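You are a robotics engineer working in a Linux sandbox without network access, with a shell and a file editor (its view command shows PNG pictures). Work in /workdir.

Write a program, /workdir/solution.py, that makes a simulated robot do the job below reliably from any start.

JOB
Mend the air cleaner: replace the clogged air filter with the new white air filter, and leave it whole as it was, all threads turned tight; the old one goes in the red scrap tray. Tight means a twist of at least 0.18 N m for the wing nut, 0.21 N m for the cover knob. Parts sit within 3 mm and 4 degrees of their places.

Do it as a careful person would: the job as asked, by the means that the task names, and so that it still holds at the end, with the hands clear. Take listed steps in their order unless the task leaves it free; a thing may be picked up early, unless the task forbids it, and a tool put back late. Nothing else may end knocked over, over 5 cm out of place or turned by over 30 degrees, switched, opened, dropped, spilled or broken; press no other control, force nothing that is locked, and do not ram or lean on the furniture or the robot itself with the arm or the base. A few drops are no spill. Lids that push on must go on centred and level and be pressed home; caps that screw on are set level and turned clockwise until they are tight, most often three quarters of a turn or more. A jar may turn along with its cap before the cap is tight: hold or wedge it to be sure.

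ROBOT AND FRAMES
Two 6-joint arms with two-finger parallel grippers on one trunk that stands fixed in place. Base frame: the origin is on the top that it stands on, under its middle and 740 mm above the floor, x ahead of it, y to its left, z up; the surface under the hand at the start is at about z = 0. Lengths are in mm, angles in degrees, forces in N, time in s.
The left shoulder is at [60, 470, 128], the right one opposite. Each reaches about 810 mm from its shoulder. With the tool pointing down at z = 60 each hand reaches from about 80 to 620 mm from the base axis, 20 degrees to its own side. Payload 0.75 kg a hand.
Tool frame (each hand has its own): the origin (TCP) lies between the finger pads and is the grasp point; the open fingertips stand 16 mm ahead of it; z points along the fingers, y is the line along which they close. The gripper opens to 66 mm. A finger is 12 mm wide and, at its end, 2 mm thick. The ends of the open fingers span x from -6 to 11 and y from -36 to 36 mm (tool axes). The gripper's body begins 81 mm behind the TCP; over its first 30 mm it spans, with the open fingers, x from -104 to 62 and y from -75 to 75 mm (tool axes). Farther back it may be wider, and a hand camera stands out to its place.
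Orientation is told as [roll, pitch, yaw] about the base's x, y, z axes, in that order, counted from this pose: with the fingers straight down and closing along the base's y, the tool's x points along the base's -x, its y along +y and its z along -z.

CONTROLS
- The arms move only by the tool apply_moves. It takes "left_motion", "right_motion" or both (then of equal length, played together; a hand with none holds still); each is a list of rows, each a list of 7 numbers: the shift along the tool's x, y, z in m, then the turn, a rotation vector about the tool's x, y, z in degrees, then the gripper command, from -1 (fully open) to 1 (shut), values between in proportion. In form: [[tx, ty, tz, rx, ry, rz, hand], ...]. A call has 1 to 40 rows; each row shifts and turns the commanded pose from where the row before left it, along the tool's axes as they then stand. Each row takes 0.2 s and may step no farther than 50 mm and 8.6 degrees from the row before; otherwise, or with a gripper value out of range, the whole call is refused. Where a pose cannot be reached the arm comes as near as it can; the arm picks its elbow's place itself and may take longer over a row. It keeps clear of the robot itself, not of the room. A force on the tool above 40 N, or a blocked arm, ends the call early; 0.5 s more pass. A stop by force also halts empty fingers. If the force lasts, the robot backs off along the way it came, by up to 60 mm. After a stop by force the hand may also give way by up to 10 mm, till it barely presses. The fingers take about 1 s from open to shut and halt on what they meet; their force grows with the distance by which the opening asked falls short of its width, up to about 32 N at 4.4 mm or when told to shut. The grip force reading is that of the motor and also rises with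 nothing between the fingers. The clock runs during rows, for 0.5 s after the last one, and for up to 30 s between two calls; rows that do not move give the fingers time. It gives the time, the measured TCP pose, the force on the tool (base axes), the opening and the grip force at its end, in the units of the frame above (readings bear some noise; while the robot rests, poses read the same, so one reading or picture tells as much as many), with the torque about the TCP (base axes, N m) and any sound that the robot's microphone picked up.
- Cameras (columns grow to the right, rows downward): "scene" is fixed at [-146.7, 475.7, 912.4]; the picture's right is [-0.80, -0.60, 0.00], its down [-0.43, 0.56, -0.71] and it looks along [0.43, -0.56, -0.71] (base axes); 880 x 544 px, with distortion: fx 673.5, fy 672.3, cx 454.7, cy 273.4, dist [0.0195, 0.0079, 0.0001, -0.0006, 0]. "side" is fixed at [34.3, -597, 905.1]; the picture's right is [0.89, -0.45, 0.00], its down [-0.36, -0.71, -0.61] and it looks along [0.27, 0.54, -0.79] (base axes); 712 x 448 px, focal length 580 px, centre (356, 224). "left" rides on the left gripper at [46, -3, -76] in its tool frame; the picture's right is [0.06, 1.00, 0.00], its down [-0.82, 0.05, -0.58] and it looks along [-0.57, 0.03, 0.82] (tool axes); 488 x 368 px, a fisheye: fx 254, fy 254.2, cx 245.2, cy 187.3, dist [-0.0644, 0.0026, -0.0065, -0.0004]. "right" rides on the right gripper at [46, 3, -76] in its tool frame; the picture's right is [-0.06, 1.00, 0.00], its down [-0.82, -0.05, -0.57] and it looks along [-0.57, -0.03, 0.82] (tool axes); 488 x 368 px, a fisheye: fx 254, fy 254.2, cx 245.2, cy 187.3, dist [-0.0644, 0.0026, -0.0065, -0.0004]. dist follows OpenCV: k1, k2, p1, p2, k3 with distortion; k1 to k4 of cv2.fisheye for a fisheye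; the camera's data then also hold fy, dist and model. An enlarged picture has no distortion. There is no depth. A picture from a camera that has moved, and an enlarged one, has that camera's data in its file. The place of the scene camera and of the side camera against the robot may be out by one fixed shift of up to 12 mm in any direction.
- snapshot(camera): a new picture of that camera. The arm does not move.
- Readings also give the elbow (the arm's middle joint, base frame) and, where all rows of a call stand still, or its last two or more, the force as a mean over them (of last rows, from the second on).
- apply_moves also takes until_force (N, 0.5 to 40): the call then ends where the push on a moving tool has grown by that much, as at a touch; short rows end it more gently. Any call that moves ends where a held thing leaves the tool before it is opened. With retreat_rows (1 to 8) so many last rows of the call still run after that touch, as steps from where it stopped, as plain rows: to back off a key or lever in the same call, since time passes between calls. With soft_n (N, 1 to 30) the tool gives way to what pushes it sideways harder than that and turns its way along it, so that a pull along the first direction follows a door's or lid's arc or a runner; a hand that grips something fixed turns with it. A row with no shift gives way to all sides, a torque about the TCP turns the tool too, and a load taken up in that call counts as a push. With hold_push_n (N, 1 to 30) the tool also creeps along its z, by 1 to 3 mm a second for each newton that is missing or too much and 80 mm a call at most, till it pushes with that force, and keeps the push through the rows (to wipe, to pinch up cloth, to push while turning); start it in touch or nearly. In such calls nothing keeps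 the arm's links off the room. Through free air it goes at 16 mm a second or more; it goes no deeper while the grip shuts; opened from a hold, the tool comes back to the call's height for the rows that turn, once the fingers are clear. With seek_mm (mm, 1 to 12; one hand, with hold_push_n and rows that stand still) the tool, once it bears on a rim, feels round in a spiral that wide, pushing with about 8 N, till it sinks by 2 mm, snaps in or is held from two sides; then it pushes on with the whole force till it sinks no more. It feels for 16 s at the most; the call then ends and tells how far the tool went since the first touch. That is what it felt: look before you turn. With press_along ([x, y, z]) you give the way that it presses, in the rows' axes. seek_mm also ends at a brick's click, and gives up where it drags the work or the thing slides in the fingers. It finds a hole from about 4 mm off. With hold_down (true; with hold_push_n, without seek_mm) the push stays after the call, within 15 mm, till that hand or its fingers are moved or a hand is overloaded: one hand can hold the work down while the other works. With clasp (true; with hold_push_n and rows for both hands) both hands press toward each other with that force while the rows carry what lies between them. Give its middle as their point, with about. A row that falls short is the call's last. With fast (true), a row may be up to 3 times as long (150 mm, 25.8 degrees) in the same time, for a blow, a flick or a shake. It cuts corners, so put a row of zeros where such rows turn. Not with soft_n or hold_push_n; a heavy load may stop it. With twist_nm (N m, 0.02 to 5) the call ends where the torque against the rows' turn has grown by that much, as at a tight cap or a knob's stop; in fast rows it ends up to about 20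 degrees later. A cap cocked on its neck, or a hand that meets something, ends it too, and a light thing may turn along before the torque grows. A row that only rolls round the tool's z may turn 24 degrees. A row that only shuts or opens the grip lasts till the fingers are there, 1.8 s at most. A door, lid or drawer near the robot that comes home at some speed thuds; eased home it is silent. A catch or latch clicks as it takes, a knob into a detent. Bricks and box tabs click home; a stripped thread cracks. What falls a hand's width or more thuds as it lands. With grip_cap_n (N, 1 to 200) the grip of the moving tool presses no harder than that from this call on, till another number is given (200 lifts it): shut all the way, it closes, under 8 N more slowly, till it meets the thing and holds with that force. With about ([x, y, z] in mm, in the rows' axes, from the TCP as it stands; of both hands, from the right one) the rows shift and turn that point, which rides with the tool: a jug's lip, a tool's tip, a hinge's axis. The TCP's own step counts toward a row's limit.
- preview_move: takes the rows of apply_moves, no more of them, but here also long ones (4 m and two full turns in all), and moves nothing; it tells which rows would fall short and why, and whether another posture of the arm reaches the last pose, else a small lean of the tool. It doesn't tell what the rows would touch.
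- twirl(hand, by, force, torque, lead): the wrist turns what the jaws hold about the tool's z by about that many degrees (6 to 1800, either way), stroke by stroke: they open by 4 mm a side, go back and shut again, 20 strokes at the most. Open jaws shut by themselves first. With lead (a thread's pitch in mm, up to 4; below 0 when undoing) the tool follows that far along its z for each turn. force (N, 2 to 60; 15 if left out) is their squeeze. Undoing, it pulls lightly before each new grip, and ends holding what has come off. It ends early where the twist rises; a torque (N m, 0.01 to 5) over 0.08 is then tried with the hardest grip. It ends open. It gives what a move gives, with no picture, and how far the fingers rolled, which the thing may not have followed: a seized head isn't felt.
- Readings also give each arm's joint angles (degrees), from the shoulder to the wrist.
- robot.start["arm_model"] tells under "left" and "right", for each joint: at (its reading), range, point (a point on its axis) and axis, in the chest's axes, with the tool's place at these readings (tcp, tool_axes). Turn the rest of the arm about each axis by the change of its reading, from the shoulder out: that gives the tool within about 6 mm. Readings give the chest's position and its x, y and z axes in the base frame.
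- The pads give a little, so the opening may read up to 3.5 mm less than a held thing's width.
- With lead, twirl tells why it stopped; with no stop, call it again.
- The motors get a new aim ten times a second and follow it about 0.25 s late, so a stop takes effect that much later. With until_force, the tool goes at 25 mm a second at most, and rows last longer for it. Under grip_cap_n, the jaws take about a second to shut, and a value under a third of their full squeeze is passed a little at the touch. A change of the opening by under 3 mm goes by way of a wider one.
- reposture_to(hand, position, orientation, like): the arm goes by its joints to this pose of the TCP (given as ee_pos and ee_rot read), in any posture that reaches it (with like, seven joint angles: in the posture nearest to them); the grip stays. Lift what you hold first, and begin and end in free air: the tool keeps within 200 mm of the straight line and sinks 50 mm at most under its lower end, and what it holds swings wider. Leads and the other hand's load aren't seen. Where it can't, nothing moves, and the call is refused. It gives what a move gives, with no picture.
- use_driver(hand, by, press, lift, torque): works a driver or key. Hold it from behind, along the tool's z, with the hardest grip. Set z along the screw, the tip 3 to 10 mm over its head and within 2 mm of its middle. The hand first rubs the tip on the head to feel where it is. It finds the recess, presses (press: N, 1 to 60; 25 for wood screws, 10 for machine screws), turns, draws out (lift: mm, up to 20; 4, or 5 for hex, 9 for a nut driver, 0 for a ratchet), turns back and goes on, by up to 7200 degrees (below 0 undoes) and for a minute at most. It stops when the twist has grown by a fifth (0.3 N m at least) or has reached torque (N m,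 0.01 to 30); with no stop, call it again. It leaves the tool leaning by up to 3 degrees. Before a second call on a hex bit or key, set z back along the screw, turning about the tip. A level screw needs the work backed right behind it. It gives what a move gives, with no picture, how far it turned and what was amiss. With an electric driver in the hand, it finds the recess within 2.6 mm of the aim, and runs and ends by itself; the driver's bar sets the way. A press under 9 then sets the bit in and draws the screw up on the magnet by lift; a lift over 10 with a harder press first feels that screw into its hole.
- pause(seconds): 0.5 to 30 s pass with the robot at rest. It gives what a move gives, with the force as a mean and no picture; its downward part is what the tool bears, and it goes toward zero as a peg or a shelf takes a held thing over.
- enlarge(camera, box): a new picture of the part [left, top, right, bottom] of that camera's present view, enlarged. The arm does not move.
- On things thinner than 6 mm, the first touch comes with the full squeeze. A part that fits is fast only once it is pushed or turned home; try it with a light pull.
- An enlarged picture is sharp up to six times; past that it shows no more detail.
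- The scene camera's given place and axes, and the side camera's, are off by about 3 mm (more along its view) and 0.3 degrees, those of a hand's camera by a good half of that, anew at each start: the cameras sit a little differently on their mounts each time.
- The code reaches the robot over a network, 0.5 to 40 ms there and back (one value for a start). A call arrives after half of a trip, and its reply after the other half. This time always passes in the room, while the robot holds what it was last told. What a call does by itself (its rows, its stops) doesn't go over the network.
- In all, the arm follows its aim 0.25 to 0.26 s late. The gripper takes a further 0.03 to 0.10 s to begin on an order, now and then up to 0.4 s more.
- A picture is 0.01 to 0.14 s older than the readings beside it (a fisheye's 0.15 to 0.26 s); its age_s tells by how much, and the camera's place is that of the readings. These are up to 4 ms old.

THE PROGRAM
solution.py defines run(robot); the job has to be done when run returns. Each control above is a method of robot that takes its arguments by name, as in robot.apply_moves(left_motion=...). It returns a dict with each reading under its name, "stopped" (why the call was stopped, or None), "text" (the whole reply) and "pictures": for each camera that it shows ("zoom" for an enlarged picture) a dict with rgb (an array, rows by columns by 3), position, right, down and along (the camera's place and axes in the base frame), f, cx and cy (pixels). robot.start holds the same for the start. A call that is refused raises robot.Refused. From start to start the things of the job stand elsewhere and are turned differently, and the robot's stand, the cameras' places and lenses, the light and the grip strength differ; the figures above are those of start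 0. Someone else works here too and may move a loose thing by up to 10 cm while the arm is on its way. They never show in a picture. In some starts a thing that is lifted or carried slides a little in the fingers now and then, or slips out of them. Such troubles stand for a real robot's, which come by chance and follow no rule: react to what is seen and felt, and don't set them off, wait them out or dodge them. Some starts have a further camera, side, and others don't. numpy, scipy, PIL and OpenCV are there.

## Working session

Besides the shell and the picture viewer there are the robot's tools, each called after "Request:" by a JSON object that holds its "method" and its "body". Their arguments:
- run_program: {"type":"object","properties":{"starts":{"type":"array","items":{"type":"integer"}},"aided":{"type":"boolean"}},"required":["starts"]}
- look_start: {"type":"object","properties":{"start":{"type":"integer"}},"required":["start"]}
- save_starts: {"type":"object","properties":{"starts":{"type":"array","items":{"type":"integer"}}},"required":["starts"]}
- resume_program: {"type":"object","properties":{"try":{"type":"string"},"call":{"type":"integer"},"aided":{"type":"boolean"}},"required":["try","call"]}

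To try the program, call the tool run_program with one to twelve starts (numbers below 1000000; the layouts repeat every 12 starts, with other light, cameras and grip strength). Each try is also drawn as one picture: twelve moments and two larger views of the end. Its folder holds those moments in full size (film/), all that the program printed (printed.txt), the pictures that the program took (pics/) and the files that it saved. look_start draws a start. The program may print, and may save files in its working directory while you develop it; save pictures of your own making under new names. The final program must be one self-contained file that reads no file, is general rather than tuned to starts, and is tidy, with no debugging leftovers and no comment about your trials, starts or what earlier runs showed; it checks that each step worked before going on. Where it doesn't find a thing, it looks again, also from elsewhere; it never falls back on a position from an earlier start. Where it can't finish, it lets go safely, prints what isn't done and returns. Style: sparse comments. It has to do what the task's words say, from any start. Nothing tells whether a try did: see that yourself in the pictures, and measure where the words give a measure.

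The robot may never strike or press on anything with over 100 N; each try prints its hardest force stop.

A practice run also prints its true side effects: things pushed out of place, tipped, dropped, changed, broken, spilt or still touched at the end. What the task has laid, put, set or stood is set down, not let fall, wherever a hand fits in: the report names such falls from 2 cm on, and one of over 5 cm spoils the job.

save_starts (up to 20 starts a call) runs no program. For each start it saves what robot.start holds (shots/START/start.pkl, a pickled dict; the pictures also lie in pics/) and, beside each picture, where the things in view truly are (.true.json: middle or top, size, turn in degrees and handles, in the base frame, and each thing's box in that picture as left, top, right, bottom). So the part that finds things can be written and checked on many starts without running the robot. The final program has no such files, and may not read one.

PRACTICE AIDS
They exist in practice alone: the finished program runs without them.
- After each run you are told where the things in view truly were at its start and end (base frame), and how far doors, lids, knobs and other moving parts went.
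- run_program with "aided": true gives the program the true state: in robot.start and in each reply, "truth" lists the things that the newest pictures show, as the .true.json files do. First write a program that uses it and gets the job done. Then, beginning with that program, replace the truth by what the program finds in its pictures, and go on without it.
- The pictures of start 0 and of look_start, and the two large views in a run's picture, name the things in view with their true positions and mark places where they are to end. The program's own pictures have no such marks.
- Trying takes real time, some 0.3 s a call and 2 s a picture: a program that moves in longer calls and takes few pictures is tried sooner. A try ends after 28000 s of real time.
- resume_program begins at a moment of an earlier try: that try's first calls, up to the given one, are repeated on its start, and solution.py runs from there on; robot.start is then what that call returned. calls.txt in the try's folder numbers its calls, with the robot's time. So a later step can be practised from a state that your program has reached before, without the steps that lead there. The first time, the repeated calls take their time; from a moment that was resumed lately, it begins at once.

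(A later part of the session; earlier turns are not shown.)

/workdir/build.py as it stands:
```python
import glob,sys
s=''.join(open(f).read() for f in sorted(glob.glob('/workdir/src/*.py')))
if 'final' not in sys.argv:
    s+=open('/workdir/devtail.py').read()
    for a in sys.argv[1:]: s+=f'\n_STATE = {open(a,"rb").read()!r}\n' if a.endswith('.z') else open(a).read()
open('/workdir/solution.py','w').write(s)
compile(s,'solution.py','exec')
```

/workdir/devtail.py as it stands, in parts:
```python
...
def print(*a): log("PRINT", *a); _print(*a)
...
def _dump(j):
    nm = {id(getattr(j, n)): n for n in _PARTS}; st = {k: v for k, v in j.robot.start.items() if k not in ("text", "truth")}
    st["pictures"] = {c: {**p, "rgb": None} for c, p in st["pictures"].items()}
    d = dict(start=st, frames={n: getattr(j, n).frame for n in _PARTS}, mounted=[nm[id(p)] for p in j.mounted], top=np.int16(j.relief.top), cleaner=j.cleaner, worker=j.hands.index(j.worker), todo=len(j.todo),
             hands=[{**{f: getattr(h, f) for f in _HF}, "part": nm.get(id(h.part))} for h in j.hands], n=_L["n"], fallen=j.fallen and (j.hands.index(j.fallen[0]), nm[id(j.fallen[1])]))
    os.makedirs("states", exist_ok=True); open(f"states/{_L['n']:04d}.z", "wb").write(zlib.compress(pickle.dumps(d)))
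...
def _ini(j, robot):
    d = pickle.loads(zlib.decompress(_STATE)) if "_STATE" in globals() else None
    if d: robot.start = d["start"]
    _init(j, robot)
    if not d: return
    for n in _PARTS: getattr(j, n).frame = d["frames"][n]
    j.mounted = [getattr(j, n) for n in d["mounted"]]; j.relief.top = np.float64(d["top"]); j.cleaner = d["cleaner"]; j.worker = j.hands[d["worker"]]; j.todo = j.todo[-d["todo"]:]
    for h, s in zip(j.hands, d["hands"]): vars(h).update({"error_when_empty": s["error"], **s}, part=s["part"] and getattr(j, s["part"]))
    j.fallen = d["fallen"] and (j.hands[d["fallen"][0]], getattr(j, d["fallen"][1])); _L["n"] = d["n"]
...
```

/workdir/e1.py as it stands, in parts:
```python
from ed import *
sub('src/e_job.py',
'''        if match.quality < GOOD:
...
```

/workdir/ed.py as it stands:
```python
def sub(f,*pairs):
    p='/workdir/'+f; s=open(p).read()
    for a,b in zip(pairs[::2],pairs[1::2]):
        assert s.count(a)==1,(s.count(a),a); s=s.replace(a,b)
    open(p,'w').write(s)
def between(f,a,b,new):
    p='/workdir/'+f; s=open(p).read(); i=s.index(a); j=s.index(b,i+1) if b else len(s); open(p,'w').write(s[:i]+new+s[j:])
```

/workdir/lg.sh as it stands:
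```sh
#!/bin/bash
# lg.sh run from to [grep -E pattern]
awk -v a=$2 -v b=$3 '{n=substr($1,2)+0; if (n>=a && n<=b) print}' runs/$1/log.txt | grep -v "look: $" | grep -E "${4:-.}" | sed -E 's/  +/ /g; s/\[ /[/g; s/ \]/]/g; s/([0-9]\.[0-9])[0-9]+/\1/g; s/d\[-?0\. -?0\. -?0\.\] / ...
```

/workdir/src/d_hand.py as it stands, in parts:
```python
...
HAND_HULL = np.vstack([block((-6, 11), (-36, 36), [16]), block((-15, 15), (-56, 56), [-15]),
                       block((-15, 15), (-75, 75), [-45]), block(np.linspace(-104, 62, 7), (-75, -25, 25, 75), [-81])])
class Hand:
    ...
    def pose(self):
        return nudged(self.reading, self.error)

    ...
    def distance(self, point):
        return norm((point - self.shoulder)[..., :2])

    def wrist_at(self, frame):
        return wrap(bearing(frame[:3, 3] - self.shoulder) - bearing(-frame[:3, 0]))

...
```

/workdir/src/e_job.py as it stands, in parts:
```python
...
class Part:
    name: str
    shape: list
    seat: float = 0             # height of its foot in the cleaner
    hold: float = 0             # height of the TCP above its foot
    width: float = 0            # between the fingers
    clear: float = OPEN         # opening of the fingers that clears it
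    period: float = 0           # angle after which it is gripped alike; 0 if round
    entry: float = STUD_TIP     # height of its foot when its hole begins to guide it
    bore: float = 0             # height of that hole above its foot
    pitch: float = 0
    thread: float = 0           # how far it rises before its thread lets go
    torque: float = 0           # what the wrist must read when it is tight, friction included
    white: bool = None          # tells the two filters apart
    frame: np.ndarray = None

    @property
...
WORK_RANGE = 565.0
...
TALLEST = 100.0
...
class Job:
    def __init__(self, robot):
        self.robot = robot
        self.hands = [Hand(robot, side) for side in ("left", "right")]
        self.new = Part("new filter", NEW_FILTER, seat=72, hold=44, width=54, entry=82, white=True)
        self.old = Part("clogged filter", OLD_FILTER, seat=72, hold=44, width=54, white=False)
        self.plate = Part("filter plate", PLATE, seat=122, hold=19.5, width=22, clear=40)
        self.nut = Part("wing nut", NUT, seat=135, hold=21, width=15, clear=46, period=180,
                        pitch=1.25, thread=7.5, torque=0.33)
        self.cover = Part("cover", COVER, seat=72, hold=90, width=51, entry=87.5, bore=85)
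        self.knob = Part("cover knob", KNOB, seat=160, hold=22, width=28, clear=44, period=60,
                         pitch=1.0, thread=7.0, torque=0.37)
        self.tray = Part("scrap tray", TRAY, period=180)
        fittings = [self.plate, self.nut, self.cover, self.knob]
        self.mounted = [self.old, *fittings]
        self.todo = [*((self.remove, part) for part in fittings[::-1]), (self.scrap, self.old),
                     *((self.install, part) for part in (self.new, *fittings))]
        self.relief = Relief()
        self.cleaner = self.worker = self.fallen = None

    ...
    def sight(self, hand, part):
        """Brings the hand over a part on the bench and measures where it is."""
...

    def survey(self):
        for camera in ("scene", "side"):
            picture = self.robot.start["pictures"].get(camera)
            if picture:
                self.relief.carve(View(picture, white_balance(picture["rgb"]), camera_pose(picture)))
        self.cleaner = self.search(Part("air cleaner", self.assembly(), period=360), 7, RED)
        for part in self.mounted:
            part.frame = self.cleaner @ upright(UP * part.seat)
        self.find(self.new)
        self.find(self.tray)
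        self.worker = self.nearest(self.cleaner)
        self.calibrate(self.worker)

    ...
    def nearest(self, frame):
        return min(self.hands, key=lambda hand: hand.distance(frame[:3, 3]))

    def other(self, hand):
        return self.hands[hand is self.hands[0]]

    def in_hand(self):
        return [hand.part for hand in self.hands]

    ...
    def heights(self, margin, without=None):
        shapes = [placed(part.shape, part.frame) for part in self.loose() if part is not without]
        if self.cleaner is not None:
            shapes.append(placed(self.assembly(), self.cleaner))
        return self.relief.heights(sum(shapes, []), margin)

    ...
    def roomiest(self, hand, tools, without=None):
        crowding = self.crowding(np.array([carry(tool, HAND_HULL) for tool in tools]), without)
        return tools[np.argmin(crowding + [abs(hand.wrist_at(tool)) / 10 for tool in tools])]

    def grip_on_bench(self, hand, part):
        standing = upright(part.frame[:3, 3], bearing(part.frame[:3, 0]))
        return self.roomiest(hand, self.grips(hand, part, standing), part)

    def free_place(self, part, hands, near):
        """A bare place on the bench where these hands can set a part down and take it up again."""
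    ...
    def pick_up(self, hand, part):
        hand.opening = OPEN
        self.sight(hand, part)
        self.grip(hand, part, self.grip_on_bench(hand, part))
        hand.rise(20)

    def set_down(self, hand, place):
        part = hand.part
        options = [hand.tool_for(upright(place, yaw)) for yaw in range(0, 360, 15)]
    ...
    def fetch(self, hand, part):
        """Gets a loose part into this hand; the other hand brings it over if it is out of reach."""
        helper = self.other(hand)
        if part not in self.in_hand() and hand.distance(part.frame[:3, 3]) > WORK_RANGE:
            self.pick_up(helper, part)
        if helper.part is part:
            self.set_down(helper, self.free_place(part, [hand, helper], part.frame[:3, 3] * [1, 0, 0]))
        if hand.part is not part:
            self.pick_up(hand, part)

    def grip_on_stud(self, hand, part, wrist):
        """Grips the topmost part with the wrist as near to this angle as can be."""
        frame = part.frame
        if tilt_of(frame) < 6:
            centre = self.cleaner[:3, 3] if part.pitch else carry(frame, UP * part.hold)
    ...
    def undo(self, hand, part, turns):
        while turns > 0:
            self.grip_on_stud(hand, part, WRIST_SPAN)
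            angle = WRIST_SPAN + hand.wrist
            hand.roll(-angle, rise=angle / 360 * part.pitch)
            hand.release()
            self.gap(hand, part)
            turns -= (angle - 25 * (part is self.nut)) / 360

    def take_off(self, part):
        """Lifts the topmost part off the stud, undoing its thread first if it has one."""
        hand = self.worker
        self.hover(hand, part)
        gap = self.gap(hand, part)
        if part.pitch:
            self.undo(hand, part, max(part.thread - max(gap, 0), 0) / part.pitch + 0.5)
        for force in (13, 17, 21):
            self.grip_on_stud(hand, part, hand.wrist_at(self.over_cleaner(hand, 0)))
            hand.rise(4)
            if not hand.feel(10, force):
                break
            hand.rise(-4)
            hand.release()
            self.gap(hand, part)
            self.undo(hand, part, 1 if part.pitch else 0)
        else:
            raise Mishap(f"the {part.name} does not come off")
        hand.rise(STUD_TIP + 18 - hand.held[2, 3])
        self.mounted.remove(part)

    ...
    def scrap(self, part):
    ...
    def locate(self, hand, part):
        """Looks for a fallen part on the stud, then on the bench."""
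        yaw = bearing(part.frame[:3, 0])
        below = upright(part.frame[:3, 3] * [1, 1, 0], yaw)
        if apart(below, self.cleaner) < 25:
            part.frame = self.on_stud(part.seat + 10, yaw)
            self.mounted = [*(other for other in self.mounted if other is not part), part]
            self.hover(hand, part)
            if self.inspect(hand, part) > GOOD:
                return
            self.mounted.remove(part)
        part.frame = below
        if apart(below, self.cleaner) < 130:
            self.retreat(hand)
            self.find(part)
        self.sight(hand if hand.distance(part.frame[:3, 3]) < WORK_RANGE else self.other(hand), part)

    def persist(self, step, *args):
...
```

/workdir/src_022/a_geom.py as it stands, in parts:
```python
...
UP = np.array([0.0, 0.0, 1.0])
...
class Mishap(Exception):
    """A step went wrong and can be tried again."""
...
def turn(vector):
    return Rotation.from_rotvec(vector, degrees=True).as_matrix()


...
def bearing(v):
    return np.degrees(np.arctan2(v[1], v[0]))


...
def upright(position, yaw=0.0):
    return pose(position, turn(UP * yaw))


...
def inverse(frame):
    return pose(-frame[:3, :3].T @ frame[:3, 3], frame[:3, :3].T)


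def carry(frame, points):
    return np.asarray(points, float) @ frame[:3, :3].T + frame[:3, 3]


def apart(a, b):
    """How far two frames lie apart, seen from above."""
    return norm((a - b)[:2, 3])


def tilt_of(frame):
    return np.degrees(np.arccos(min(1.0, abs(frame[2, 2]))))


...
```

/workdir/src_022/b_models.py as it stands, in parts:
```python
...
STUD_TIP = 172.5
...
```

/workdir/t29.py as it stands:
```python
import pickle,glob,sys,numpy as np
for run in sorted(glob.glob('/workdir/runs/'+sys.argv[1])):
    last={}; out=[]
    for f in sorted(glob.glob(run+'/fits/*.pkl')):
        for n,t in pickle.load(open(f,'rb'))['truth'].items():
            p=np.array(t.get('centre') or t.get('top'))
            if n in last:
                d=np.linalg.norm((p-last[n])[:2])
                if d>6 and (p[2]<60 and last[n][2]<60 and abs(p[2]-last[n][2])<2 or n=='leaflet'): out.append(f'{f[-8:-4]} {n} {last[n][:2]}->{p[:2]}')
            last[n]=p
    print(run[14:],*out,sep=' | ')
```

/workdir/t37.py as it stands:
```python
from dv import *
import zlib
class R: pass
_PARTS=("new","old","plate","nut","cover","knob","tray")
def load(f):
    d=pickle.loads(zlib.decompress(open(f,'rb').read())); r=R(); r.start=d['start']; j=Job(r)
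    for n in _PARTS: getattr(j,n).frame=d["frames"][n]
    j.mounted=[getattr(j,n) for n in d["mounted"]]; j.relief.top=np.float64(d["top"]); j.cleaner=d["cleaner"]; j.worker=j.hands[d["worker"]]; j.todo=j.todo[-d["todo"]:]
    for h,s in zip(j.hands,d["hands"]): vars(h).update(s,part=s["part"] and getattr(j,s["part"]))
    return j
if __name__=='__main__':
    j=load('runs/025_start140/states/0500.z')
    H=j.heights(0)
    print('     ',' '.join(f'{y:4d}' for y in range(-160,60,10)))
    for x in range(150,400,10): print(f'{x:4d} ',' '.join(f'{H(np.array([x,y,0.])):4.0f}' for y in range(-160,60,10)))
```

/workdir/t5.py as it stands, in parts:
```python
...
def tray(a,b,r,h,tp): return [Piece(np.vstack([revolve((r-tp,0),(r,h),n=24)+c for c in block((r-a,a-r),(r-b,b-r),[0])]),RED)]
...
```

```bash
cd /workdir && cp -r src src_025 && python3 - <<'E'
from ed import *
sub('src/e_job.py',
'''    entry: float = STUD_TIP ''','''    play: float = 0             # angle by which it may lie turned between the fingers
    entry: float = STUD_TIP ''',
'''clear=46, period=180,
''','''clear=46, period=180, play=25,
''',
'''turns -= (angle - 25 * (part is self.nut)) / 360''','''turns -= (angle - part.play) / 360''',
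'''        return tools[np.argmin(crowding + [abs(hand.wrist_at(tool)) / 10 for tool in tools])]
''','''        return tools[np.argmin(crowding + [abs(hand.wrist_at(tool)) / 10 + 22 * tilt_of(tool) for tool in tools])]
''',
'''        standing = upright(part.frame[:3, 3], bearing(part.frame[:3, 0]))
        return self.roomiest(hand, self.grips(hand, part, standing), part)
''','''        """The roomiest grip on a loose part. Beside something tall the tool may have to lean away."""
        place, yaw = part.frame[:3, 3], bearing(part.frame[:3, 0])
        grips = self.grips(hand, part, upright(place, yaw))
        leans = [pose(8 * UP, turn((0, angle, 0))) @ pose(-8 * UP) for angle in (-20, 20)]
        for play in {-part.play, 0, part.play}:
            grips += [grip @ lean for grip in self.grips(hand, part, upright(place, yaw + play)) for lean in leans]
        return self.roomiest(hand, grips, part)
''',
'''        if hand.part is not part:
            self.pick_up(hand, part)

''','''        if hand.part is not part:
            self.pick_up(hand, part)
        if tilt_of(hand.grasp) > 12:
            self.set_down(hand, self.free_place(part, [hand], self.cleaner[:3, 3]))
            self.pick_up(hand, part)

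''')
E
cat > t39.py <<'E'
from t37 import *
from multiprocessing import Pool
cv2.setNumThreads(1)
def one(f):
    j=load(f); out=[]
    step,part=j.todo[0]
    if f=='runs/025_start140/states/0500.z': part.frame=upright((249,-71,0),126.7)
    if step.__name__!='install' or part in j.mounted+j.in_hand(): return out
    for p in [part]+([j.tray,j.old] if part is j.new else []):
        hand=j.worker if j.worker.distance(p.frame[:3,3])<WORK_RANGE else j.other(j.worker)
        g=j.grip_on_bench(hand,p)
        if tilt_of(g)>5: out.append(f"{f} {p.name} {p.frame[:3,3]} z {g[:3,2]} wrist {hand.wrist_at(g):.0f}")
    return out
for r in Pool(2).map(one,sorted(glob.glob('runs/02[025]_*/states/*.z'))):
    for x in r: print(x)
E
python3 t39.py
```

```text
runs/020_start120/states/0385.z clogged filter [285.61 104.03   1.22] z [-0.18 -0.29 -0.94] wrist -116
runs/020_start122/states/0385.z scrap tray [ 25.19 242.64   0.36] z [ 0.34 -0.01 -0.94] wrist 82
runs/020_start122/states/0385.z clogged filter [ 32.61 239.61   2.92] z [-0.17  0.29 -0.94] wrist -36
runs/020_start124/states/0385.z clogged filter [288.69  96.44   1.67] z [-0.24 -0.24 -0.94] wrist -103
runs/020_start125/states/0392.z clogged filter [ 12.84 209.35   1.32] z [-0.33  0.1  -0.94] wrist -82
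runs/022_start108/states/0397.z clogged filter [285.93 102.24   1.35] z [-0.11 -0.33 -0.94] wrist -130
runs/022_start110/states/0406.z scrap tray [ 24.47 243.25   0.5 ] z [-0.34  0.01 -0.94] wrist -96
runs/022_start110/states/0406.z clogged filter [ 23.87 239.81   3.26] z [-0.25  0.23 -0.94] wrist -55
runs/022_start112/states/0382.z scrap tray [283.35  94.95  -0.79] z [-0.34  0.01 -0.94] wrist -57
runs/022_start112/states/0382.z clogged filter [290.57  96.     1.99] z [-0.16 -0.3  -0.94] wrist -119
runs/022_start120/states/0397.z scrap tray [282.92 100.13  -1.69] z [-0.34  0.01 -0.94] wrist -56
runs/022_start120/states/0397.z clogged filter [286.29 101.13   1.25] z [-0.3   0.17 -0.94] wrist -29
runs/022_start121/states/0434.z scrap tray [169.73 297.29   0.8 ] z [ 0.34  0.02 -0.94] wrist 117
runs/022_start121/states/0450.z scrap tray [169.73 297.29   0.8 ] z [ 0.34  0.02 -0.94] wrist 117
runs/025_start132/states/0399.z scrap tray [282.53 100.32  -1.55] z [-0.34  0.01 -0.94] wrist -56
runs/025_start132/states/0399.z clogged filter [286.61 102.02   1.63] z [-0.33  0.07 -0.94] wrist -45
runs/025_start134/states/0406.z scrap tray [ 24.83 242.84   0.09] z [-0.34  0.01 -0.94] wrist -96
runs/025_start134/states/0406.z clogged filter [ 35.05 238.45   2.79] z [-0.24  0.24 -0.94] wrist -50
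runs/025_start137/states/0387.z scrap tray [ 17.05 207.58  -1.09] z [-0.34 -0.01 -0.94] wrist -100
runs/025_start137/states/0387.z clogged filter [ 16.41 206.35   1.79] z [-0.31 -0.14 -0.94] wrist -123
runs/025_start140/states/0500.z wing nut [249. -71.   0.] z [-0.07  0.33 -0.94] wrist 143
runs/025_start141/states/0425.z clogged filter [139.49 189.55   4.95] z [-0.11 -0.33 -0.94] wrist -146
runs/025_start142/states/0373.z scrap tray [278.14 395.12   1.73] z [-0.34  0.   -0.94] wrist -18
```

```bash
cd /workdir && python3 - <<'E'
from ed import *
sub('src/e_job.py',
'''        leans = [pose(8 * UP, turn((0, angle, 0))) @ pose(-8 * UP) for angle in (-20, 20)]
        for play in {-part.play, 0, part.play}:
            grips += [grip @ lean for grip in self.grips(hand, part, upright(place, yaw + play)) for lean in leans]
''','''        if self.heights(0, part)(carry(self.roomiest(hand, grips, part), HAND_HULL)).max() > TALLEST + 50:
            leans = [pose(8 * UP, turn((0, angle, 0))) @ pose(-8 * UP) for angle in (-20, 20)]
            for play in {-part.play, 0, part.play}:
                grips += [grip @ lean for grip in self.grips(hand, part, upright(place, yaw + play)) for lean in leans]
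''')
E
python3 t39.py; awk 'length>120' src/*.py; python3 build.py runs/025_start140/states/0500.z
```

```text
runs/020_start120/states/0385.z clogged filter [285.61 104.03   1.22] z [-0.18 -0.29 -0.94] wrist -116
runs/020_start122/states/0385.z scrap tray [ 25.19 242.64   0.36] z [ 0.34 -0.01 -0.94] wrist 82
runs/020_start122/states/0385.z clogged filter [ 32.61 239.61   2.92] z [-0.17  0.29 -0.94] wrist -36
runs/020_start125/states/0392.z clogged filter [ 12.84 209.35   1.32] z [-0.33  0.1  -0.94] wrist -82
runs/022_start110/states/0406.z scrap tray [ 24.47 243.25   0.5 ] z [-0.34  0.01 -0.94] wrist -96
runs/022_start110/states/0406.z clogged filter [ 23.87 239.81   3.26] z [-0.25  0.23 -0.94] wrist -55
runs/022_start112/states/0382.z scrap tray [283.35  94.95  -0.79] z [-0.34  0.01 -0.94] wrist -57
runs/022_start112/states/0382.z clogged filter [290.57  96.     1.99] z [-0.16 -0.3  -0.94] wrist -119
runs/022_start120/states/0397.z scrap tray [282.92 100.13  -1.69] z [-0.34  0.01 -0.94] wrist -56
runs/022_start120/states/0397.z clogged filter [286.29 101.13   1.25] z [-0.3   0.17 -0.94] wrist -29
runs/022_start121/states/0434.z scrap tray [169.73 297.29   0.8 ] z [ 0.34  0.02 -0.94] wrist 117
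runs/022_start121/states/0450.z scrap tray [169.73 297.29   0.8 ] z [ 0.34  0.02 -0.94] wrist 117
runs/025_start132/states/0399.z scrap tray [282.53 100.32  -1.55] z [-0.34  0.01 -0.94] wrist -56
runs/025_start132/states/0399.z clogged filter [286.61 102.02   1.63] z [-0.33  0.07 -0.94] wrist -45
runs/025_start134/states/0406.z scrap tray [ 24.83 242.84   0.09] z [-0.34  0.01 -0.94] wrist -96
runs/025_start134/states/0406.z clogged filter [ 35.05 238.45   2.79] z [-0.24  0.24 -0.94] wrist -50
runs/025_start137/states/0387.z scrap tray [ 17.05 207.58  -1.09] z [-0.34 -0.01 -0.94] wrist -100
runs/025_start137/states/0387.z clogged filter [ 16.41 206.35   1.79] z [-0.31 -0.14 -0.94] wrist -123
runs/025_start140/states/0500.z wing nut [249. -71.   0.] z [-0.07  0.33 -0.94] wrist 143
runs/025_start141/states/0425.z clogged filter [139.49 189.55   4.95] z [-0.11 -0.33 -0.94] wrist -146
```

Request:
{"method": "resume_program", "body": {"try": "025_start140", "call": 500, "aided": true}}

```text
start 140: the program ran to its end; ended at 1217 s after 359 calls; force stops 0; side effects: none; picture: runs/026_start140/film.png
truly, at the start (base frame, mm): white air filter middle [106.0, -30.0, 25.0], turned -89.0 degrees; air cleaner cover middle [60.0, -180.0, 116.0], turned -90.0 degrees; cover knob middle [60.0, -180.0, 170.0], turned -90.0 degrees; red scrap tray top [80.0, 200.0, 4.0], turned -90.0 degrees; beige paver middle [320.0, -430.0, 12.0], turned -82.0 degrees; leaflet middle [325.0, 172.0, 133.0], turned -97.0 degrees
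truly, at the end (base frame, mm): white air filter middle [60.0, -180.0, 97.0], turned 42.0 degrees; air cleaner cover middle [61.0, -181.0, 116.0], turned -83.0 degrees; cover knob middle [60.0, -180.0, 170.0], turned 59.0 degrees; clogged air filter middle [95.0, 202.0, 29.0], turned 54.0 degrees; red scrap tray top [80.0, 200.0, 4.0], turned -90.0 degrees; beige paver middle [320.0, -430.0, 12.0], turned -82.0 degrees; leaflet middle [325.0, 172.0, 133.0], turned -97.0 degrees
wing nut: 0.0 mm off its seat, tight at 0.38 N m
cover: 1.0 mm off its seat
cover knob: 1.0 mm off its seat, tight at 0.43 N m
calls 859 t 1216.7 cpu 9
```

```bash
cd /workdir && W=170 ./lg.sh 026_start140 500 590 '> |spot|look|feel|PRINT|free_place|approach|STOP' | cut -c1-170 | head -60; cat > t40.py <<'E'
from t37 import *
for f,c in (('runs/025_start132/states/0399.z',(280,100)),('runs/025_start134/states/0406.z',(30,250))):
    j=load(f); H=j.heights(0,j.tray)
    ys=range(c[1]-160,c[1]+161,20)
    print('     ',' '.join(f'{y:4d}' for y in ys))
    for x in range(c[0]-160,c[0]+161,20): print(f'{x:4d} ',' '.join(f'{H(np.array([x,y,0.])):4.0f}' for y in ys))
E
python3 t40.py
```

```text
[500 0] > install wing nut
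[500 0] > fetch right wing nut
[500 0] > pick_up right wing nut
[500 0] > sight right wing nut
[505 701] feel: False z 69.2
[507 702] spot: wing nut [241.4 -160.1 -1.1] tilt [-0.3 0.0] yaw 90.2 q0 (best of 5) TRUE [245.0,-64.0] foot 0.0 yaw 127.0 tilt 0
[510 705] spot: wing nut [248.8 -70.9 -1.5] tilt [-1.0 0.2] yaw 126.4 q76 (best of 5) TRUE [245.0,-64.0] foot 0.0 yaw 127.0 tilt 0
[514 714] feel: False z 68.2
[516 716] spot: wing nut [246.5 -70.1 -5.8] tilt [0.5 2.2] yaw 127.8 q93 TRUE [245.0,-64.0] foot 0.0 yaw 127.0 tilt 0
[521 723] approach: miss [0.6 0.5 0.3 0.0 -0.0 -0.2] lag [-1.7 -1.7 -5.4 0.2 0.5 -0.2]
[522 725] feel: False z 15.0
[524 727] free_place: [240. -160. 0.]
[524 727] > set_down right 
[528 736] feel: False z 67.0 foot 46.6
[530 737] look: in hand [-8.7 3.4 16.4] tilt [21.5 -9.5] yaw -23.5 q82 TRUE [240.0,-154.0] foot 52.0 yaw 117.0 tilt 3
[531 739] approach: miss [-0.9 -0.2 -0.9 -0.1 0.3 0.0] lag [-2.7 -1.9 -6.4 0.0 0.9 -0.2]
[533 742] feel: True z 14.8 foot -1.7
[535 744] > pick_up right wing nut
[535 744] > sight right wing nut
[538 747] spot: wing nut [246.5 -163.0 -1.1] tilt [0.9 -0.6] yaw 117.6 q95 TRUE [242.0,-156.0] foot 0.0 yaw 117.0 tilt 0
[541 752] approach: miss [0.0 0.1 -1.1 -0.1 -0. 0.2] lag [-2.1 -3.1 -3.1 0.0 0.6 0.2]
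[542 754] feel: False z 19.8
[544 756] > put_on wing nut
[550 764] look: in hand [-2.9 0.3 20.1] tilt [0.9 -1.5] yaw 0.1 q94 TRUE [59.0,-181.0] foot 192.0 yaw -90.0 tilt 1
[552 768] approach: miss [0.1 0.1 -0.1 -0.2 -0.0 0.1] lag [-1.5 -0.9 -1.2 0.0 1.0 -0.1]
[554 769] look: in hand [-3.0 0.2 20.1] tilt [1.4 -1.5] yaw 0.0 q93 TRUE [60.0,-180.0] foot 179.0 yaw -90.0 tilt 1
[556 772] feel: True z 162.5 foot 142.4
[560 776] approach: miss [0.3 -0.5 -0.1 0.3 -0.1 0.0] lag [-1.2 -1.5 -1.3 0.4 0.9 -0.1]
[572 794] approach: miss [0.5 0.0 -1.2 -0.2 -0.0 0.] lag [-0.8 -1.0 -2.7 0.2 0.9 -0.1]
[582 809] approach: miss [-0.4 -0.3 1.2 -0.0 -0.0 0.1] lag [-2. -1.4 -4.5 0.0 0.9 0.0]
       -60  -40  -20    0   20   40   60   80  100  120  140  160  180  200  220  240  260
 120     0    0    0    0    0    0    0    0    0    0    0    0    0    0    0    0    0
 140     0    0    0    0    0    0    0    0    0    0    0    0    0    0    0    0    0
 160     0    0    0    0    0    0    0    0    0    0    0    0    0    0    0    0    0
 180     0    0    0    0    0    0    0    0    0    0    0    0    0    0    0    0    0
 200     0    0    0    0    0    0    0    0    0   30   30    0    0    0    0    0    0
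 220     0    0    0    0   90  120  135  165  180  150  120   75   45    0    0    0    0
 240     0    0    0    0   90  105  135  150  165  150  135  105   60   30    0    0    0
 260     0    0    0    0   90   90  135  135  135  135  135   90   75   45    0    0    0
 280     0    0    0    0   60   90  120  120  120  120  120   90   75   30    0    0    0
 300     0    0    0    0   60   90   90   90   90   90   75   60   60   30    0    0    0
 320     0    0    0    0   60   75   75   75   75   75   75   60   45   30    0    0    0
 340     0    0    0    0   45   60   60   60   60   60   60   60   45   30    0    0    0
 360     0    0    0    0    0   15   15   15   15   15   15   15   15    0    0    0    0
 380     0    0    0    0    0    0    0    0    0    0    0    0    0    0    0    0    0
 400     0    0    0    0    0    0    0    0    0    0    0    0    0    0    0    0    0
 420     0    0    0    0    0    0    0    0    0    0    0    0    0    0    0    0    0
 440     0    0    0    0    0    0    0    0    0    0    0    0    0    0    0    0    0
        90  110  130  150  170  190  210  230  250  270  290  310  330  350  370  390  410
-130     0    0    0    0    0    0    0    0    0    0    0    0    0    0    0    0  150
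-110     0    0    0    0    0    0    0    0    0    0    0    0    0    0    0  165  150
 -90     0    0    0    0    0    0    0    0    0    0    0    0    0    0    0  165  150
 -70     0    0    0    0    0    0  270    0    0    0    0    0    0    0  180  165  150
 -50     0    0    0    0  270  270  270  270  270  270  270   30    0    0    0  165  150
 -30    15    0    0  270  270  270  270  270  270  270  270  270  270    0  270  270  270
 -10    30    0  270  270  270  270  270  270  270  270  270  270  270  270  270  270  270
  10   255   15   15    0  270  270  270  270  270  270  270  270  270  270  270  270  270
  30    45   30    0    0  240  255  270  270  270  270  270  270  270  270  270  270  270
  50    15    0    0    0  210  195  225  225  240  270  270  270  270  270  270  270  270
  70     0    0    0    0  135  135  180  180  180  195  225  270  270  270  270  270  270
  90     0    0    0    0   75   90  105  120  150  150  165  180  195  270  270  270  270
 110     0    0    0    0   15   45   60   60   60   90  120  120  135  150  165  270  270
 130     0    0    0    0    0    0    0   15   30    0    0    0   15    0  105  120  135
 150     0    0    0    0    0    0    0    0    0    0    0    0    0    0   60   60   75
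 170     0    0    0    0    0    0    0    0    0    0    0    0    0    0    0    0   45
 190     0    0    0    0    0    0    0    0    0    0    0    0    0    0    0    0    0
```

```bash
cd /workdir && python3 - <<'E'
from ed import *
sub('src/e_job.py',
'''        if self.heights(0, part)(carry(self.roomiest(hand, grips, part), HAND_HULL)).max() > TALLEST + 50:
''','''        if apart(part.frame, self.tray.frame) > self.tray.radius:
''',
'''"""The roomiest grip on a loose part. Beside something tall the tool may have to lean away."""''',
'''"""The roomiest grip on a loose part. Outside the tray, the tool may lean away from something tall."""''')
E
python3 t39.py; for s in 133 138 141 143 132; do echo == $s; W=170 ./lg.sh 025_start$s 0 9999 'inspect: cover|twist_to|tighten|> put_on cover' | sed -n '/put_on cover$/,$p' | (head -4; echo ...; tail -7) | cut -c1-130; done
```

```text
runs/025_start140/states/0500.z wing nut [249. -71.   0.] z [-0.07  0.33 -0.94] wrist 143
== 133
[735 1014] > put_on cover
[772 1062] inspect: cover [-0.3 -0.9 72.2] tilt [0.0 0.1] yaw 1.6 q85 
[786 1082] > put_on cover knob
[803 1102] inspect: cover knob [0. 0.1 166.7] tilt [-0.1 -0.9] yaw 89.7 q87 
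...
== 138
[719 998] > put_on cover
[788 1088] inspect: cover [0.2 0.5 72.3] tilt [-0.0 -0.2] yaw 13.7 q86 
[803 1109] > put_on cover knob
[829 1141] inspect: cover knob [0.1 0.5 166.6] tilt [-0.7 -0.7] yaw 104.1 q91 
...
== 141
[703 968] > put_on cover
[731 1004] inspect: cover [0.6 -0.8 72.4] tilt [-0.1 0.0] yaw -1.7 q88 
[748 1028] > put_on cover knob
[768 1052] inspect: cover knob [0. 0.4 166.7] tilt [-0.3 -1.1] yaw 150.0 q90 
...
== 143
[714 1007] > put_on cover
[767 1076] inspect: cover [0.7 -0.3 72.2] tilt [-0.3 0.1] yaw -0.2 q86 
[781 1096] > put_on cover knob
[802 1120] inspect: cover knob [-0.3 0.1 166.6] tilt [-0.3 -1.0] yaw -149.9 q90 
...
== 132
[679 962] > put_on cover
[726 1023] inspect: cover [0.5 -0.5 72.4] tilt [-0.1 0.1] yaw 1.4 q88 
[741 1043] > put_on cover knob
[767 1074] inspect: cover knob [-0.0 0.5 166.7] tilt [-0.2 -1.1] yaw 150.1 q91 
...
```

```bash
cd /workdir && for s in 133 138 141 143 132; do echo == $s; grep -E 'inspect: cover knob|twist_to|tighten: cover|put_on cover knob' runs/025_start$s/log.txt | sed -n '/put_on cover knob/,$p' | sed -E 's/.*inspect: cover knob \[ *([^]]*)\].*yaw ([-0-9.]+).*/\1 | \2/' | awk '{printf "%s; ", ($4=="|") ? $3" "$5 : $0} END {print ""}'; done; W=170 ./lg.sh 025_start133 868 892 'rows|^\[[0-9 ]*\] [lr] ' | cut -c1-170
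```

```text
== 133
[786 1082] > put_on cover knob; 166.75 89.7; 166.01 155.6; 165.1 -144.8; 164.28 -84.6; 163.41 -24.3; 162.59 35.4; 161.78 95.6; 160.94 155.4; [887 1245]   twist_to: 0.42; [888 1246]   tighten: cover knob 0.42; 160.63 43.0; 
== 138
[803 1109] > put_on cover knob; 166.63 104.1; 166.15 -159.4; 165.31 -99.4; 164.52 -39.2; 163.65 20.8; 162.81 80.9; 161.96 140.9; 161.16 -159.0; [911 1283]   twist_to: 0.42; [912 1284]   tighten: cover knob 0.42; 160.56 36.0; 
== 141
[748 1028] > put_on cover knob; 166.79 150.0; 165.96 -136.6; 165.1 -75.5; 164.27 -15.7; 163.4 43.9; 162.64 104.5; 161.78 164.7; 160.98 -136.0; [839 1179]   twist_to: 0.39; [840 1180]   tighten: cover knob 0.39; 160.67 121.0; 
== 143
[781 1096] > put_on cover knob; 166.61 -149.9; 165.88 -98.1; 165.14 -37.9; 164.32 21.8; 163.46 82.7; 162.6 142.0; 161.8 -157.6; 161. -97.5; [885 1265]   twist_to: 0.40; [886 1267]   tighten: cover knob 0.40; 160.66 166.5; 
== 132
[741 1043] > put_on cover knob; 166.73 150.1; 166.11 -114.8; 165.34 -54.5; 164.5 6.0; 163.68 65.8; 162.86 125.5; 162.03 -174.5; 161.18 -114.6; [844 1210]   twist_to: 0.44; [845 1210]   tighten: cover knob 0.44; 160.73 118.2; 
[868 1216] r 1 d[-0.0 -0.0 2.] p[158.9,-77.9,183.4] q6 -141.3 F[1.0,7.2,8.1] T-3 w26.4 
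[869 1222] r 31 d[0. 0. 0.8] r300 {'twist_nm': 0.3} p[160.6,-78.7,182.4] q6 158.6 F[0.0,-0.3,1.7] T3 w26.7 
[870 1223] r 1 p[159.5,-78.3,182.4] q6 158.7 F[0.5,4.3,2.0] T0 w43.7 
[871 1224] r 1 d[-0.0 0.0 -2.] p[159.8,-79.1,182.5] q6 158.7 F[0.5,-1.1,-0.9] T-4 w43.7 
[874 1228] r 14 r-300 p[159.8,-79.5,183.2] q6 -141.3 F[-0.1,-1.1,-1.3] T-3 w43.7 
[875 1230] r 5 d[-0.5 -0.2 0.5] p[158.0,-78.8,185.0] q6 -141.2 F[1.2,2.0,2.0] T-1 w43.7 
[876 1232] r 5 d[0.6 0.0 3.3] p[158.4,-78.1,183.3] q6 -141.2 F[0.9,2.0,2.0] T-5 w43.7 
[877 1233] r 5 d[-0.0 0.2 1.1] p[159.7,-78.4,181.6] q6 -141.4 F[0.2,2.8,2.7] T0 w43.7 
[878 1235] r 5 d[-0.6 -0.4 -0.0] p[157.8,-78.3,183.0] q6 -141.3 F[-0.1,0.6,3.1] T-3 w43.7 
[879 1236] r 1 p[157.9,-78.6,181.5] q6 -141.4 F[-0.7,-1.1,5.1] T-5 w26.4 
[880 1236] r 1 d[-0.0 -0.0 2.] p[157.9,-78.6,181.5] q6 -141.4 F[-1.7,-1.1,9.3] T-2 w26.4 
[881 1240] r 31 d[0. 0. 0.8] r300 {'twist_nm': 0.3} p[159.3,-74.3,181.2] q6 -34.6 F[-0.3,0.4,0.1] T-36 w26.7 STOP12 the torque grew by the amount asked
[882 1241] r 1 r4 p[159.3,-74.3,181.2] q6 -34.7 F[0.1,-1.6,-0.9] T22 w26.7 
[884 1242] r 1 r4 p[159.4,-74.3,181.2] q6 -32.3 F[1.8,1.4,0.6] T46 w26.7 
[886 1244] r 1 r4 p[159.6,-74.3,181.2] q6 -28.6 F[1.4,1.2,0.2] T56 w26.7 
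[888 1246] r 1 p[159.6,-74.1,181.2] q6 -25.3 F[0.2,2.9,0.9] T4 w43.7 
[889 1248] r 4 d[-0.3 -1.2 -29.9] p[159.4,-74.8,204.1] q6 -25.3 F[0.6,0.4,-3.0] T1 w43.7 
[890 1248] r 2 d[5.5 -1.9 1.7] r8 p[161.6,-80.4,210.5] q6 -18.4 F[-1.7,-5.7,-2.5] T0 w65.7 
```

```bash
cd /workdir && grep -H "PRINT Trying" runs/0{17,18,19,20,22,25}_*/log.txt | sed -E 's/runs\///; s/\/log.txt:/ /' | cut -c1-120; n=$(grep "PRINT Trying" runs/025_start136/log.txt | sed -E 's/\[([0-9]+).*/\1/'); W=170 ./lg.sh 025_start136 $((n-6)) $((n+16)) | cut -c1-170
```

```text
017_start11 [355 489] PRINT Trying again: the right hand was stopped
017_start11 [356 491] PRINT Trying again: the right hand was stopped
017_start11 [434 597] PRINT Trying again: the fingers did not get round the new filter
017_start11 [467 642] PRINT Trying again: the right hand was stopped
017_start11 [468 643] PRINT Trying again: the right hand was stopped
017_start11 [469 645] PRINT Trying again: the right hand was stopped
017_start11 [471 647] PRINT Trying again: the right hand was stopped
017_start2 [504 666] PRINT Trying again: the new filter is out of the right hand's reach
017_start2 [526 700] PRINT Trying again: something is in the left hand's way
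017_start7 [130 183] PRINT Trying again: the cover slipped
017_start7 [146 203] PRINT Trying again: the fingers did not get round the cover
017_start7 [155 213] PRINT Trying again: the fingers did not get round the cover
017_start7 [163 222] PRINT Trying again: the fingers did not get round the cover
017_start7 [173 234] PRINT Trying again: the fingers did not get round the cover
017_start7 [180 241] PRINT Trying again: the fingers did not get round the cover
019_start108 [311 436] PRINT Trying again: the filter plate slipped
019_start111 [191 277] PRINT Trying again: the fingers missed the wing nut
019_start111 [485 662] PRINT Trying again: something is in the left hand's way
019_start111 [493 671] PRINT Trying again: something is in the left hand's way
019_start111 [498 676] PRINT Trying again: something is in the left hand's way
019_start112 [634 884] PRINT Trying again: the right hand was stopped
019_start115 [142 202] PRINT Trying again: something is in the left hand's way
019_start115 [304 436] PRINT Trying again: the left hand was stopped
019_start115 [345 490] PRINT Trying again: the left hand was stopped
019_start118 [313 432] PRINT Trying again: something is in the left hand's way
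019_start118 [419 570] PRINT Trying again: the fingers missed the new filter
020_start120 [458 635] PRINT Trying again: the filter plate slipped
020_start127 [289 417] PRINT Trying again: the left hand was stopped
020_start127 [468 659] PRINT Trying again: the filter plate slipped
020_start129 [300 402] PRINT Trying again: the filter plate slipped
020_start130 [614 853] PRINT Trying again: the fingers missed the wing nut
022_start111 [441 630] PRINT Trying again: the new filter does not go onto the stud
022_start111 [523 745] PRINT Trying again: the new filter does not go onto the stud
022_start111 [595 846] PRINT Trying again: the new filter does not go onto the stud
022_start111 [645 924] PRINT Trying again: the new filter does not go onto the stud
022_start111 [683 975] PRINT Trying again: the new filter slipped
022_start115 [697 993] PRINT Trying again: the cover does not go onto the stud
022_start121 [450 622] PRINT Trying again: the fingers did not get round the new filter
022_start129 [449 612] PRINT Trying again: the filter plate slipped
025_start136 [288 396] PRINT Trying again: the filter plate slipped
[282 388] r 4 d[0.3 -0.3 -9.9] {'until_force': np.float64(13.0)} p[264.6,-281.0,145.9] q6 -46.4 F[1.2,1.6,-4.9] T1 w20.8 
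[283 389] r 2 d[0.1 -0.1 -3.2] {'until_force': np.float64(13.0)} p[264.7,-281.1,148.3] q6 -46.4 F[1.2,2.8,-5.4] T0 w20.8 
[283 389] feel: False z 150.6 foot 131.7
[284 390] r 6 d[2.3 -1.7 -58.7] p[264.4,-281.3,206.6] q6 -46.8 F[0.7,0.8,-3.7] T-4 w20.8 
[284 390] free_place: [280. -130. 0.]
[284 390] > set_down right 
[285 392] r 2 d[2.1 -0.1 -33.0] p[263.6,-282.1,242.1] q6 -47.4 F[-2.0,-1.0,-4.3] T1 w20.8 
[286 392] r 2 r30 p[263.8,-282.4,243.3] q6 -18.1 F[0.5,0.5,-2.2] T-1 w20.8 
[287 394] r 7 d[-153.2 41.5 -6.8] r-15 p[280.5,-125.9,243.0] q6 -18.5 F[-3.9,-6.3,-3.5] T4 w22.1 
[288 396] r 6 d[-3.7 5.1 129.8] p[281.2,-124.5,211.9] q6 -18.3 F[-1.8,-3.9,-3.1] T2 w0.0 STOP4 the held thing left the tool
[288 396] NOTE heard: thud
[288 396] PRINT Trying again: the filter plate slipped
[290 399] r 1 p[281.4,-123.7,213.1] q6 -18.4 F[1.7,3.3,1.2] T-4 w39.9 
[291 400] r 3 d[1.1 -1.0 -24.9] p[281.3,-123.8,237.9] q6 -18.5 F[-2.8,-4.7,-3.7] T-4 w39.9 
[291 400] > locate right filter plate
[291 400] > sight right filter plate
[292 401] r 4 d[-5.5 4.4 127.8] r-14 p[283.2,-120.7,117.6] q6 -32.1 F[-0.5,0.3,2.2] T1 w39.9 
[293 404] r 12 d[-2.0 1.6 52.9] {'until_force': np.float64(11.0)} p[282.9,-121.3,64.5] q6 -31.8 F[0.2,1.1,3.0] T-1 w39.9 
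[293 404] feel: False z 66.8
[295 405] spot: filter plate [284.2 -131.5 2.5] tilt [-2.5 -0.2] yaw -18.0 q75 (best of 5) 
[295 405] > remove filter plate
[295 405] > scrap clogged filter
[295 405] > take_off clogged filter
[296 407] r 6 d[3.0 -7.8 -182.8] p[282.6,-121.0,235.1] q6 -33.0 F[0.6,0.1,-3.4] T4 w66.0 
[297 408] r 1 r-16 p[282.1,-120.7,236.1] q6 -48.6 F[-0.3,0.9,-2.0] T1 w66.0 
[298 410] r 5 d[153.6 48.2 3.8] r15 p[268.6,-278.4,239.1] q6 -48.0 F[3.9,4.3,1.8] T1 w66.0 
[299 410] r 2 d[-1.9 1.5 48.4] p[266.1,-281.3,195.2] q6 -48.1 F[1.2,2.2,1.9] T0 w66.0 
[301 412] observe: err [-0.8 -5.0 2.6 2.5 2.2 -2.1] q93
[301 412] inspect: clogged filter [0.5 0.2 72.6] tilt [-0.1 -0.1] yaw -0.2 q91 
[302 414] r 6 d[-3.7 1.1 53.1] p[265.9,-277.5,142.5] q6 -46.8 F[-0.1,1.1,3.4] T-5 w66.0 
[303 415] r 5 d[2.5 0.3 0.7] p[265.8,-281.1,141.3] q6 -46.2 F[0.2,-0.1,3.0] T-3 w66.0 
[304 417] r 5 d[-0.4 0.0 -0.4] p[265.7,-279.8,142.4] q6 -45.8 F[-0.4,1.8,3.1] T-7 w66.0 
```

```bash
cd /workdir && python3 - <<'E'
from ed import *
sub('src/e_job.py',
'''for part in (self.new, *fittings))]''','''for part in (self.new, *fittings)), (self.recheck, self.old)]''',
'''    def in_hand(self):
''','''    def reaching(self, hand, part):
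        """This hand if it reaches the part, else the nearest one."""
        return hand if hand.distance(part.frame[:3, 3]) <= WORK_RANGE else self.nearest(part.frame)

    def in_hand(self):
''',
'''        hand = self.worker
        if hand.distance(self.tray.frame[:3, 3]) > WORK_RANGE:
            hand = self.nearest(self.tray.frame)
        self.fetch(hand, part)
''','''        hand = self.reaching(self.worker, self.tray)
        self.fetch(hand, part)
''',
'''        self.sight(hand, part)
        self.sight(hand, self.tray)
        inside = np.abs(inverse(self.tray.frame) @ part.frame)[:3, 3]
        if (inside > (40, 55, 14)).any():
            raise Mishap(f"the {part.name} is not in the tray")
''','''        if not self.in_tray(part):
            raise Mishap(f"the {part.name} is not in the tray")

    def recheck(self, part):
        """Someone may have moved the scrapped part in the meantime."""
        if part in self.in_hand() or not self.in_tray(part):
            self.scrap(part)
''',
'''    def survey(self):
''','''    def in_tray(self, part):
        hand = self.reaching(self.worker, self.tray)
        self.sight(hand, self.tray)
        self.sight(self.reaching(hand, part), part)
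        return (np.abs(inverse(self.tray.frame) @ part.frame)[:3, 3] < (40, 55, 14)).all()

    def survey(self):
''',
'''        self.sight(hand if hand.distance(part.frame[:3, 3]) < WORK_RANGE else self.other(hand), part)
''','''        self.sight(self.reaching(hand, part), part)
''')
sub('devtail.py','''j.todo = j.todo[-d["todo"]:]''','''j.todo = j.todo[-d["todo"] - ("v" not in d):]''','''d = dict(start=st,''','''d = dict(v=1, start=st,''')
E
awk 'length>120' src/*.py; ls runs/025_start142/states; python3 build.py runs/025_start142/states/$(ls runs/025_start142/states | tail -1)
```

```text
0026.z
0119.z
0149.z
0301.z
0327.z
0373.z
0418.z
0449.z
0608.z
0650.z
```

Request:
{"method": "resume_program", "body": {"try": "025_start142", "call": 650, "aided": true}}

```text
start 142: the program ran to its end; ended at 1119 s after 143 calls; force stops 0; side effects: none; picture: runs/027_start142/film.png
truly, at the start (base frame, mm): white air filter middle [298.0, 228.0, 25.0], turned -70.0 degrees; air cleaner cover middle [260.0, 20.0, 116.0], turned -90.0 degrees; cover knob middle [260.0, 20.0, 170.0], turned -90.0 degrees; red scrap tray top [280.0, 400.0, 4.0], turned -90.0 degrees; red scrap tray middle [280.0, 400.0, 18.0], turned -90.0 degrees; leaflet middle [582.0, 396.0, 133.0], turned -103.0 degrees; beige paver middle [520.0, -230.0, 12.0], turned -82.0 degrees
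truly, at the end (base frame, mm): white air filter middle [260.0, 20.0, 97.0], turned 70.0 degrees; air cleaner cover middle [259.0, 21.0, 116.0], turned -90.0 degrees; cover knob middle [260.0, 20.0, 170.0], turned 60.0 degrees; clogged air filter middle [289.0, 369.0, 29.0], turned 151.0 degrees; red scrap tray top [280.0, 400.0, 4.0], turned -90.0 degrees; red scrap tray middle [280.0, 400.0, 18.0], turned -90.0 degrees; leaflet middle [582.0, 396.0, 133.0], turned -103.0 degrees
cover knob: 1.0 mm off its seat, tight at 0.44 N m
calls 793 t 1119.3 cpu 2
```

```bash
cd /workdir && W=170 ./lg.sh 027_start142 770 800 | cut -c1-170; python3 t29.py 'runs/022_*' 2>&1 | tail -20
```

```text
[770 1094] l 5 r96 p[262.2,23.8,256.3] q6 26.0 F[2.0,-6.3,4.6] T1 w65.5 
[771 1097] l 11 d[113.3 349.0 11.8] r-48 p[263.3,402.4,254.6] q6 27.3 F[4.2,-1.3,2.2] T2 w65.5 
[772 1098] l 5 d[-0.3 -4.0 143.3] p[262.2,401.7,114.7] q6 27.4 F[1.3,-0.8,2.6] T-3 w65.5 
[774 1099] spot: scrap tray [278.0 395.0 2.4] tilt [-0.1 0.6] yaw -0.8 q96 TRUE [280.0,400.0] foot 0.0 yaw -90.0 tilt 0
[774 1099] > sight left clogged filter
[775 1101] l 4 d[17.9 5.8 -127.2] r-3 p[242.8,404.3,232.4] q6 30.3 F[0.7,0.4,-3.0] T1 w65.5 
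[776 1102] l 4 r77 p[242.3,403.8,234.6] q6 -46.1 F[0.3,-0.5,-1.8] T3 w65.5 
[777 1103] l 1 d[-10.4 10.3 -0.1] p[254.0,399.5,236.2] q6 -46.4 F[-4.0,1.2,-3.8] T-1 w65.5 
[778 1104] l 4 d[-3.6 -0.6 128.9] p[257.8,396.1,112.4] q6 -45.7 F[1.3,0.8,3.0] T0 w65.5 
[779 1105] l 4 d[-0.3 -0.0 11.9] {'until_force': np.float64(11.0)} p[257.8,395.9,99.9] q6 -45.7 F[0.8,-0.4,2.5] T-1 w65.5 
[779 1105] feel: False z 102.4
[781 1106] spot: clogged filter [288.7 363.9 4.7] tilt [1.1 0.2] yaw -1.0 q85 (best of 5) TRUE [289.0,369.0] foot 4.0 yaw 151.0 tilt 0
[782 1108] l 5 d[9.7 -15.7 -140.7] r-3 p[239.1,398.5,233.0] q6 -42.4 F[0.2,1.0,-2.9] T0 w65.5 
[783 1109] l 1 r14 p[238.8,397.6,234.9] q6 -56.3 F[-1.5,0.8,-3.1] T-1 w65.5 
[784 1110] l 2 d[-32.2 25.8 -0.6] r4 p[268.2,372.5,235.6] q6 -56.5 F[-3.4,1.5,-2.5] T0 w65.5 
[785 1111] l 4 d[-3.6 0.3 128.9] p[271.9,367.7,113.2] q6 -55.7 F[0.9,0.3,2.6] T0 w65.5 
[786 1113] l 4 d[-0.3 0.0 11.7] {'until_force': np.float64(11.0)} p[271.3,367.9,100.1] q6 -55.7 F[1.2,-0.2,2.8] T2 w65.5 
[786 1113] feel: False z 102.6
[788 1114] spot: clogged filter [289.5 364.6 5.2] tilt [0.4 0.8] yaw -5.2 q95 TRUE [289.0,369.0] foot 4.0 yaw 151.0 tilt 0
[788 1114] > withdraw
[788 1114] > retreat left
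[789 1115] l 5 d[6.0 -17.3 -170.5] r-3 p[254.4,371.9,263.9] q6 -52.8 F[0.4,-0.1,-3.4] T-1 w65.5 
[790 1116] l 3 r-61 p[253.5,371.8,265.6] q6 8.0 F[-0.4,0.2,-3.1] T0 w65.5 
[791 1118] l 4 d[-7.3 111.0 -53.1] r-27 p[276.4,481.2,319.3] q6 6.1 F[-3.1,-0.1,-3.6] T6 w65.5 
[792 1118] l 1 p[276.9,482.3,320.0] q6 5.9 F[-2.8,-1.3,-4.0] T2 w65.5 
[792 1118] > retreat right
[793 1119] r 1 d[0.5 -0.0 -4.6] p[300.9,-470.2,326.3] q6 0.1 F[0.0,-0.6,-3.5] T1 w66.0 
```

```bash
cd /workdir && W=170 ./lg.sh 027_start142 650 770 'approach|observe' | cut -c1-150 | tail -22; grep -h "approach" runs/025_*/log.txt | sed -E 's/.*lag \[([^]]*)\].*/\1/' | python3 -c "
import sys,numpy as np
a=np.array([l.split() for l in sys.stdin],float); r=np.hypot(a[:,0],a[:,1]); print(len(a),np.percentile(r,[50,90,99,100]),np.percentile(a[:,2],[0,1,50,99,100]))"
```

```text
[661 922] approach: miss [0.4 -0.3 0.4 -0.0 -0.1 -0.1] lag [-1.1 2.3 -2.5 0.6 -0.2 0.0]
[671 935] observe: err [0.8 -5.8 2.3 -1.3 0.0 -6.3] q89 held [-0.4 -0.0 188.2] tilt [-0.2 -1.7] yaw 164.8
[676 943] approach: miss [0.3 -0.2 -2.1 0.0 0.0 -0.0] lag [-1.4 2.5 5.1 -0.3 -0.2 0.2]
[678 944] observe: err [0.9 -5.7 2.4 -1.4 -0.1 -6.2] q92 held [-0.2 0.3 181.6] tilt [-0.2 0.] yaw 164.7
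[683 949] observe: err [0.7 -5.7 2.2 -1.4 -0.3 -6.2] q87
[687 956] approach: miss [1.1 0.9 0.3 -0.0 0.0 0.3] lag [-0.3 1.2 -4.7 0.6 0.4 0.1]
[694 966] observe: err [0.7 -5.6 2.0 -0.9 -0.0 -6.2] q84
[699 976] approach: miss [0.3 -0.3 -0.4 0.1 0.1 -0.0] lag [-1.2 1.8 5.9 -0.3 -0.1 0.1]
[706 987] observe: err [0.6 -5.7 2.0 -0.9 -0.0 -6.2] q85
[712 998] approach: miss [0.6 0.8 -0.2 0.1 0.1 -0.0] lag [-0.3 1.4 -4.5 0.5 0.3 0.2]
[719 1010] observe: err [0.8 -5.7 1.9 -0.9 -0.0 -6.2] q85
[721 1015] approach: miss [-0.2 -0.2 1.3 -0.2 -0.0 0.0] lag [-0.6 1.2 -3.1 0.2 0.1 0.2]
[728 1026] observe: err [0.6 -5.8 2.0 -0.9 -0.1 -6.2] q84
[736 1041] observe: err [0.8 -5.8 2.3 -0.9 -0.0 -6.2] q84
[744 1056] observe: err [0.8 -5.9 1.9 -0.8 -0.1 -6.2] q82
[752 1071] observe: err [0.9 -5.5 2.1 -0.9 -0.1 -6.1] q86
[768 1091] observe: err [0.8 -5.8 2.5 -1.3 -0.0 -6.2] q89Traceback (most recent call last):
  File "<string>", line 3, in <module>
    a=np.array([l.split() for l in sys.stdin],float); r=np.hypot(a[:,0],a[:,1]); print(len(a),np.percentile(r,[50,90,99,100]),np.percentile(a[:,2],[0,1,50,99,100]))
ValueError: setting an array element with a sequence. The requested array has an inhomogeneous shape after 1 dimensions. The detected shape was (759,) + inhomogeneous part.
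```

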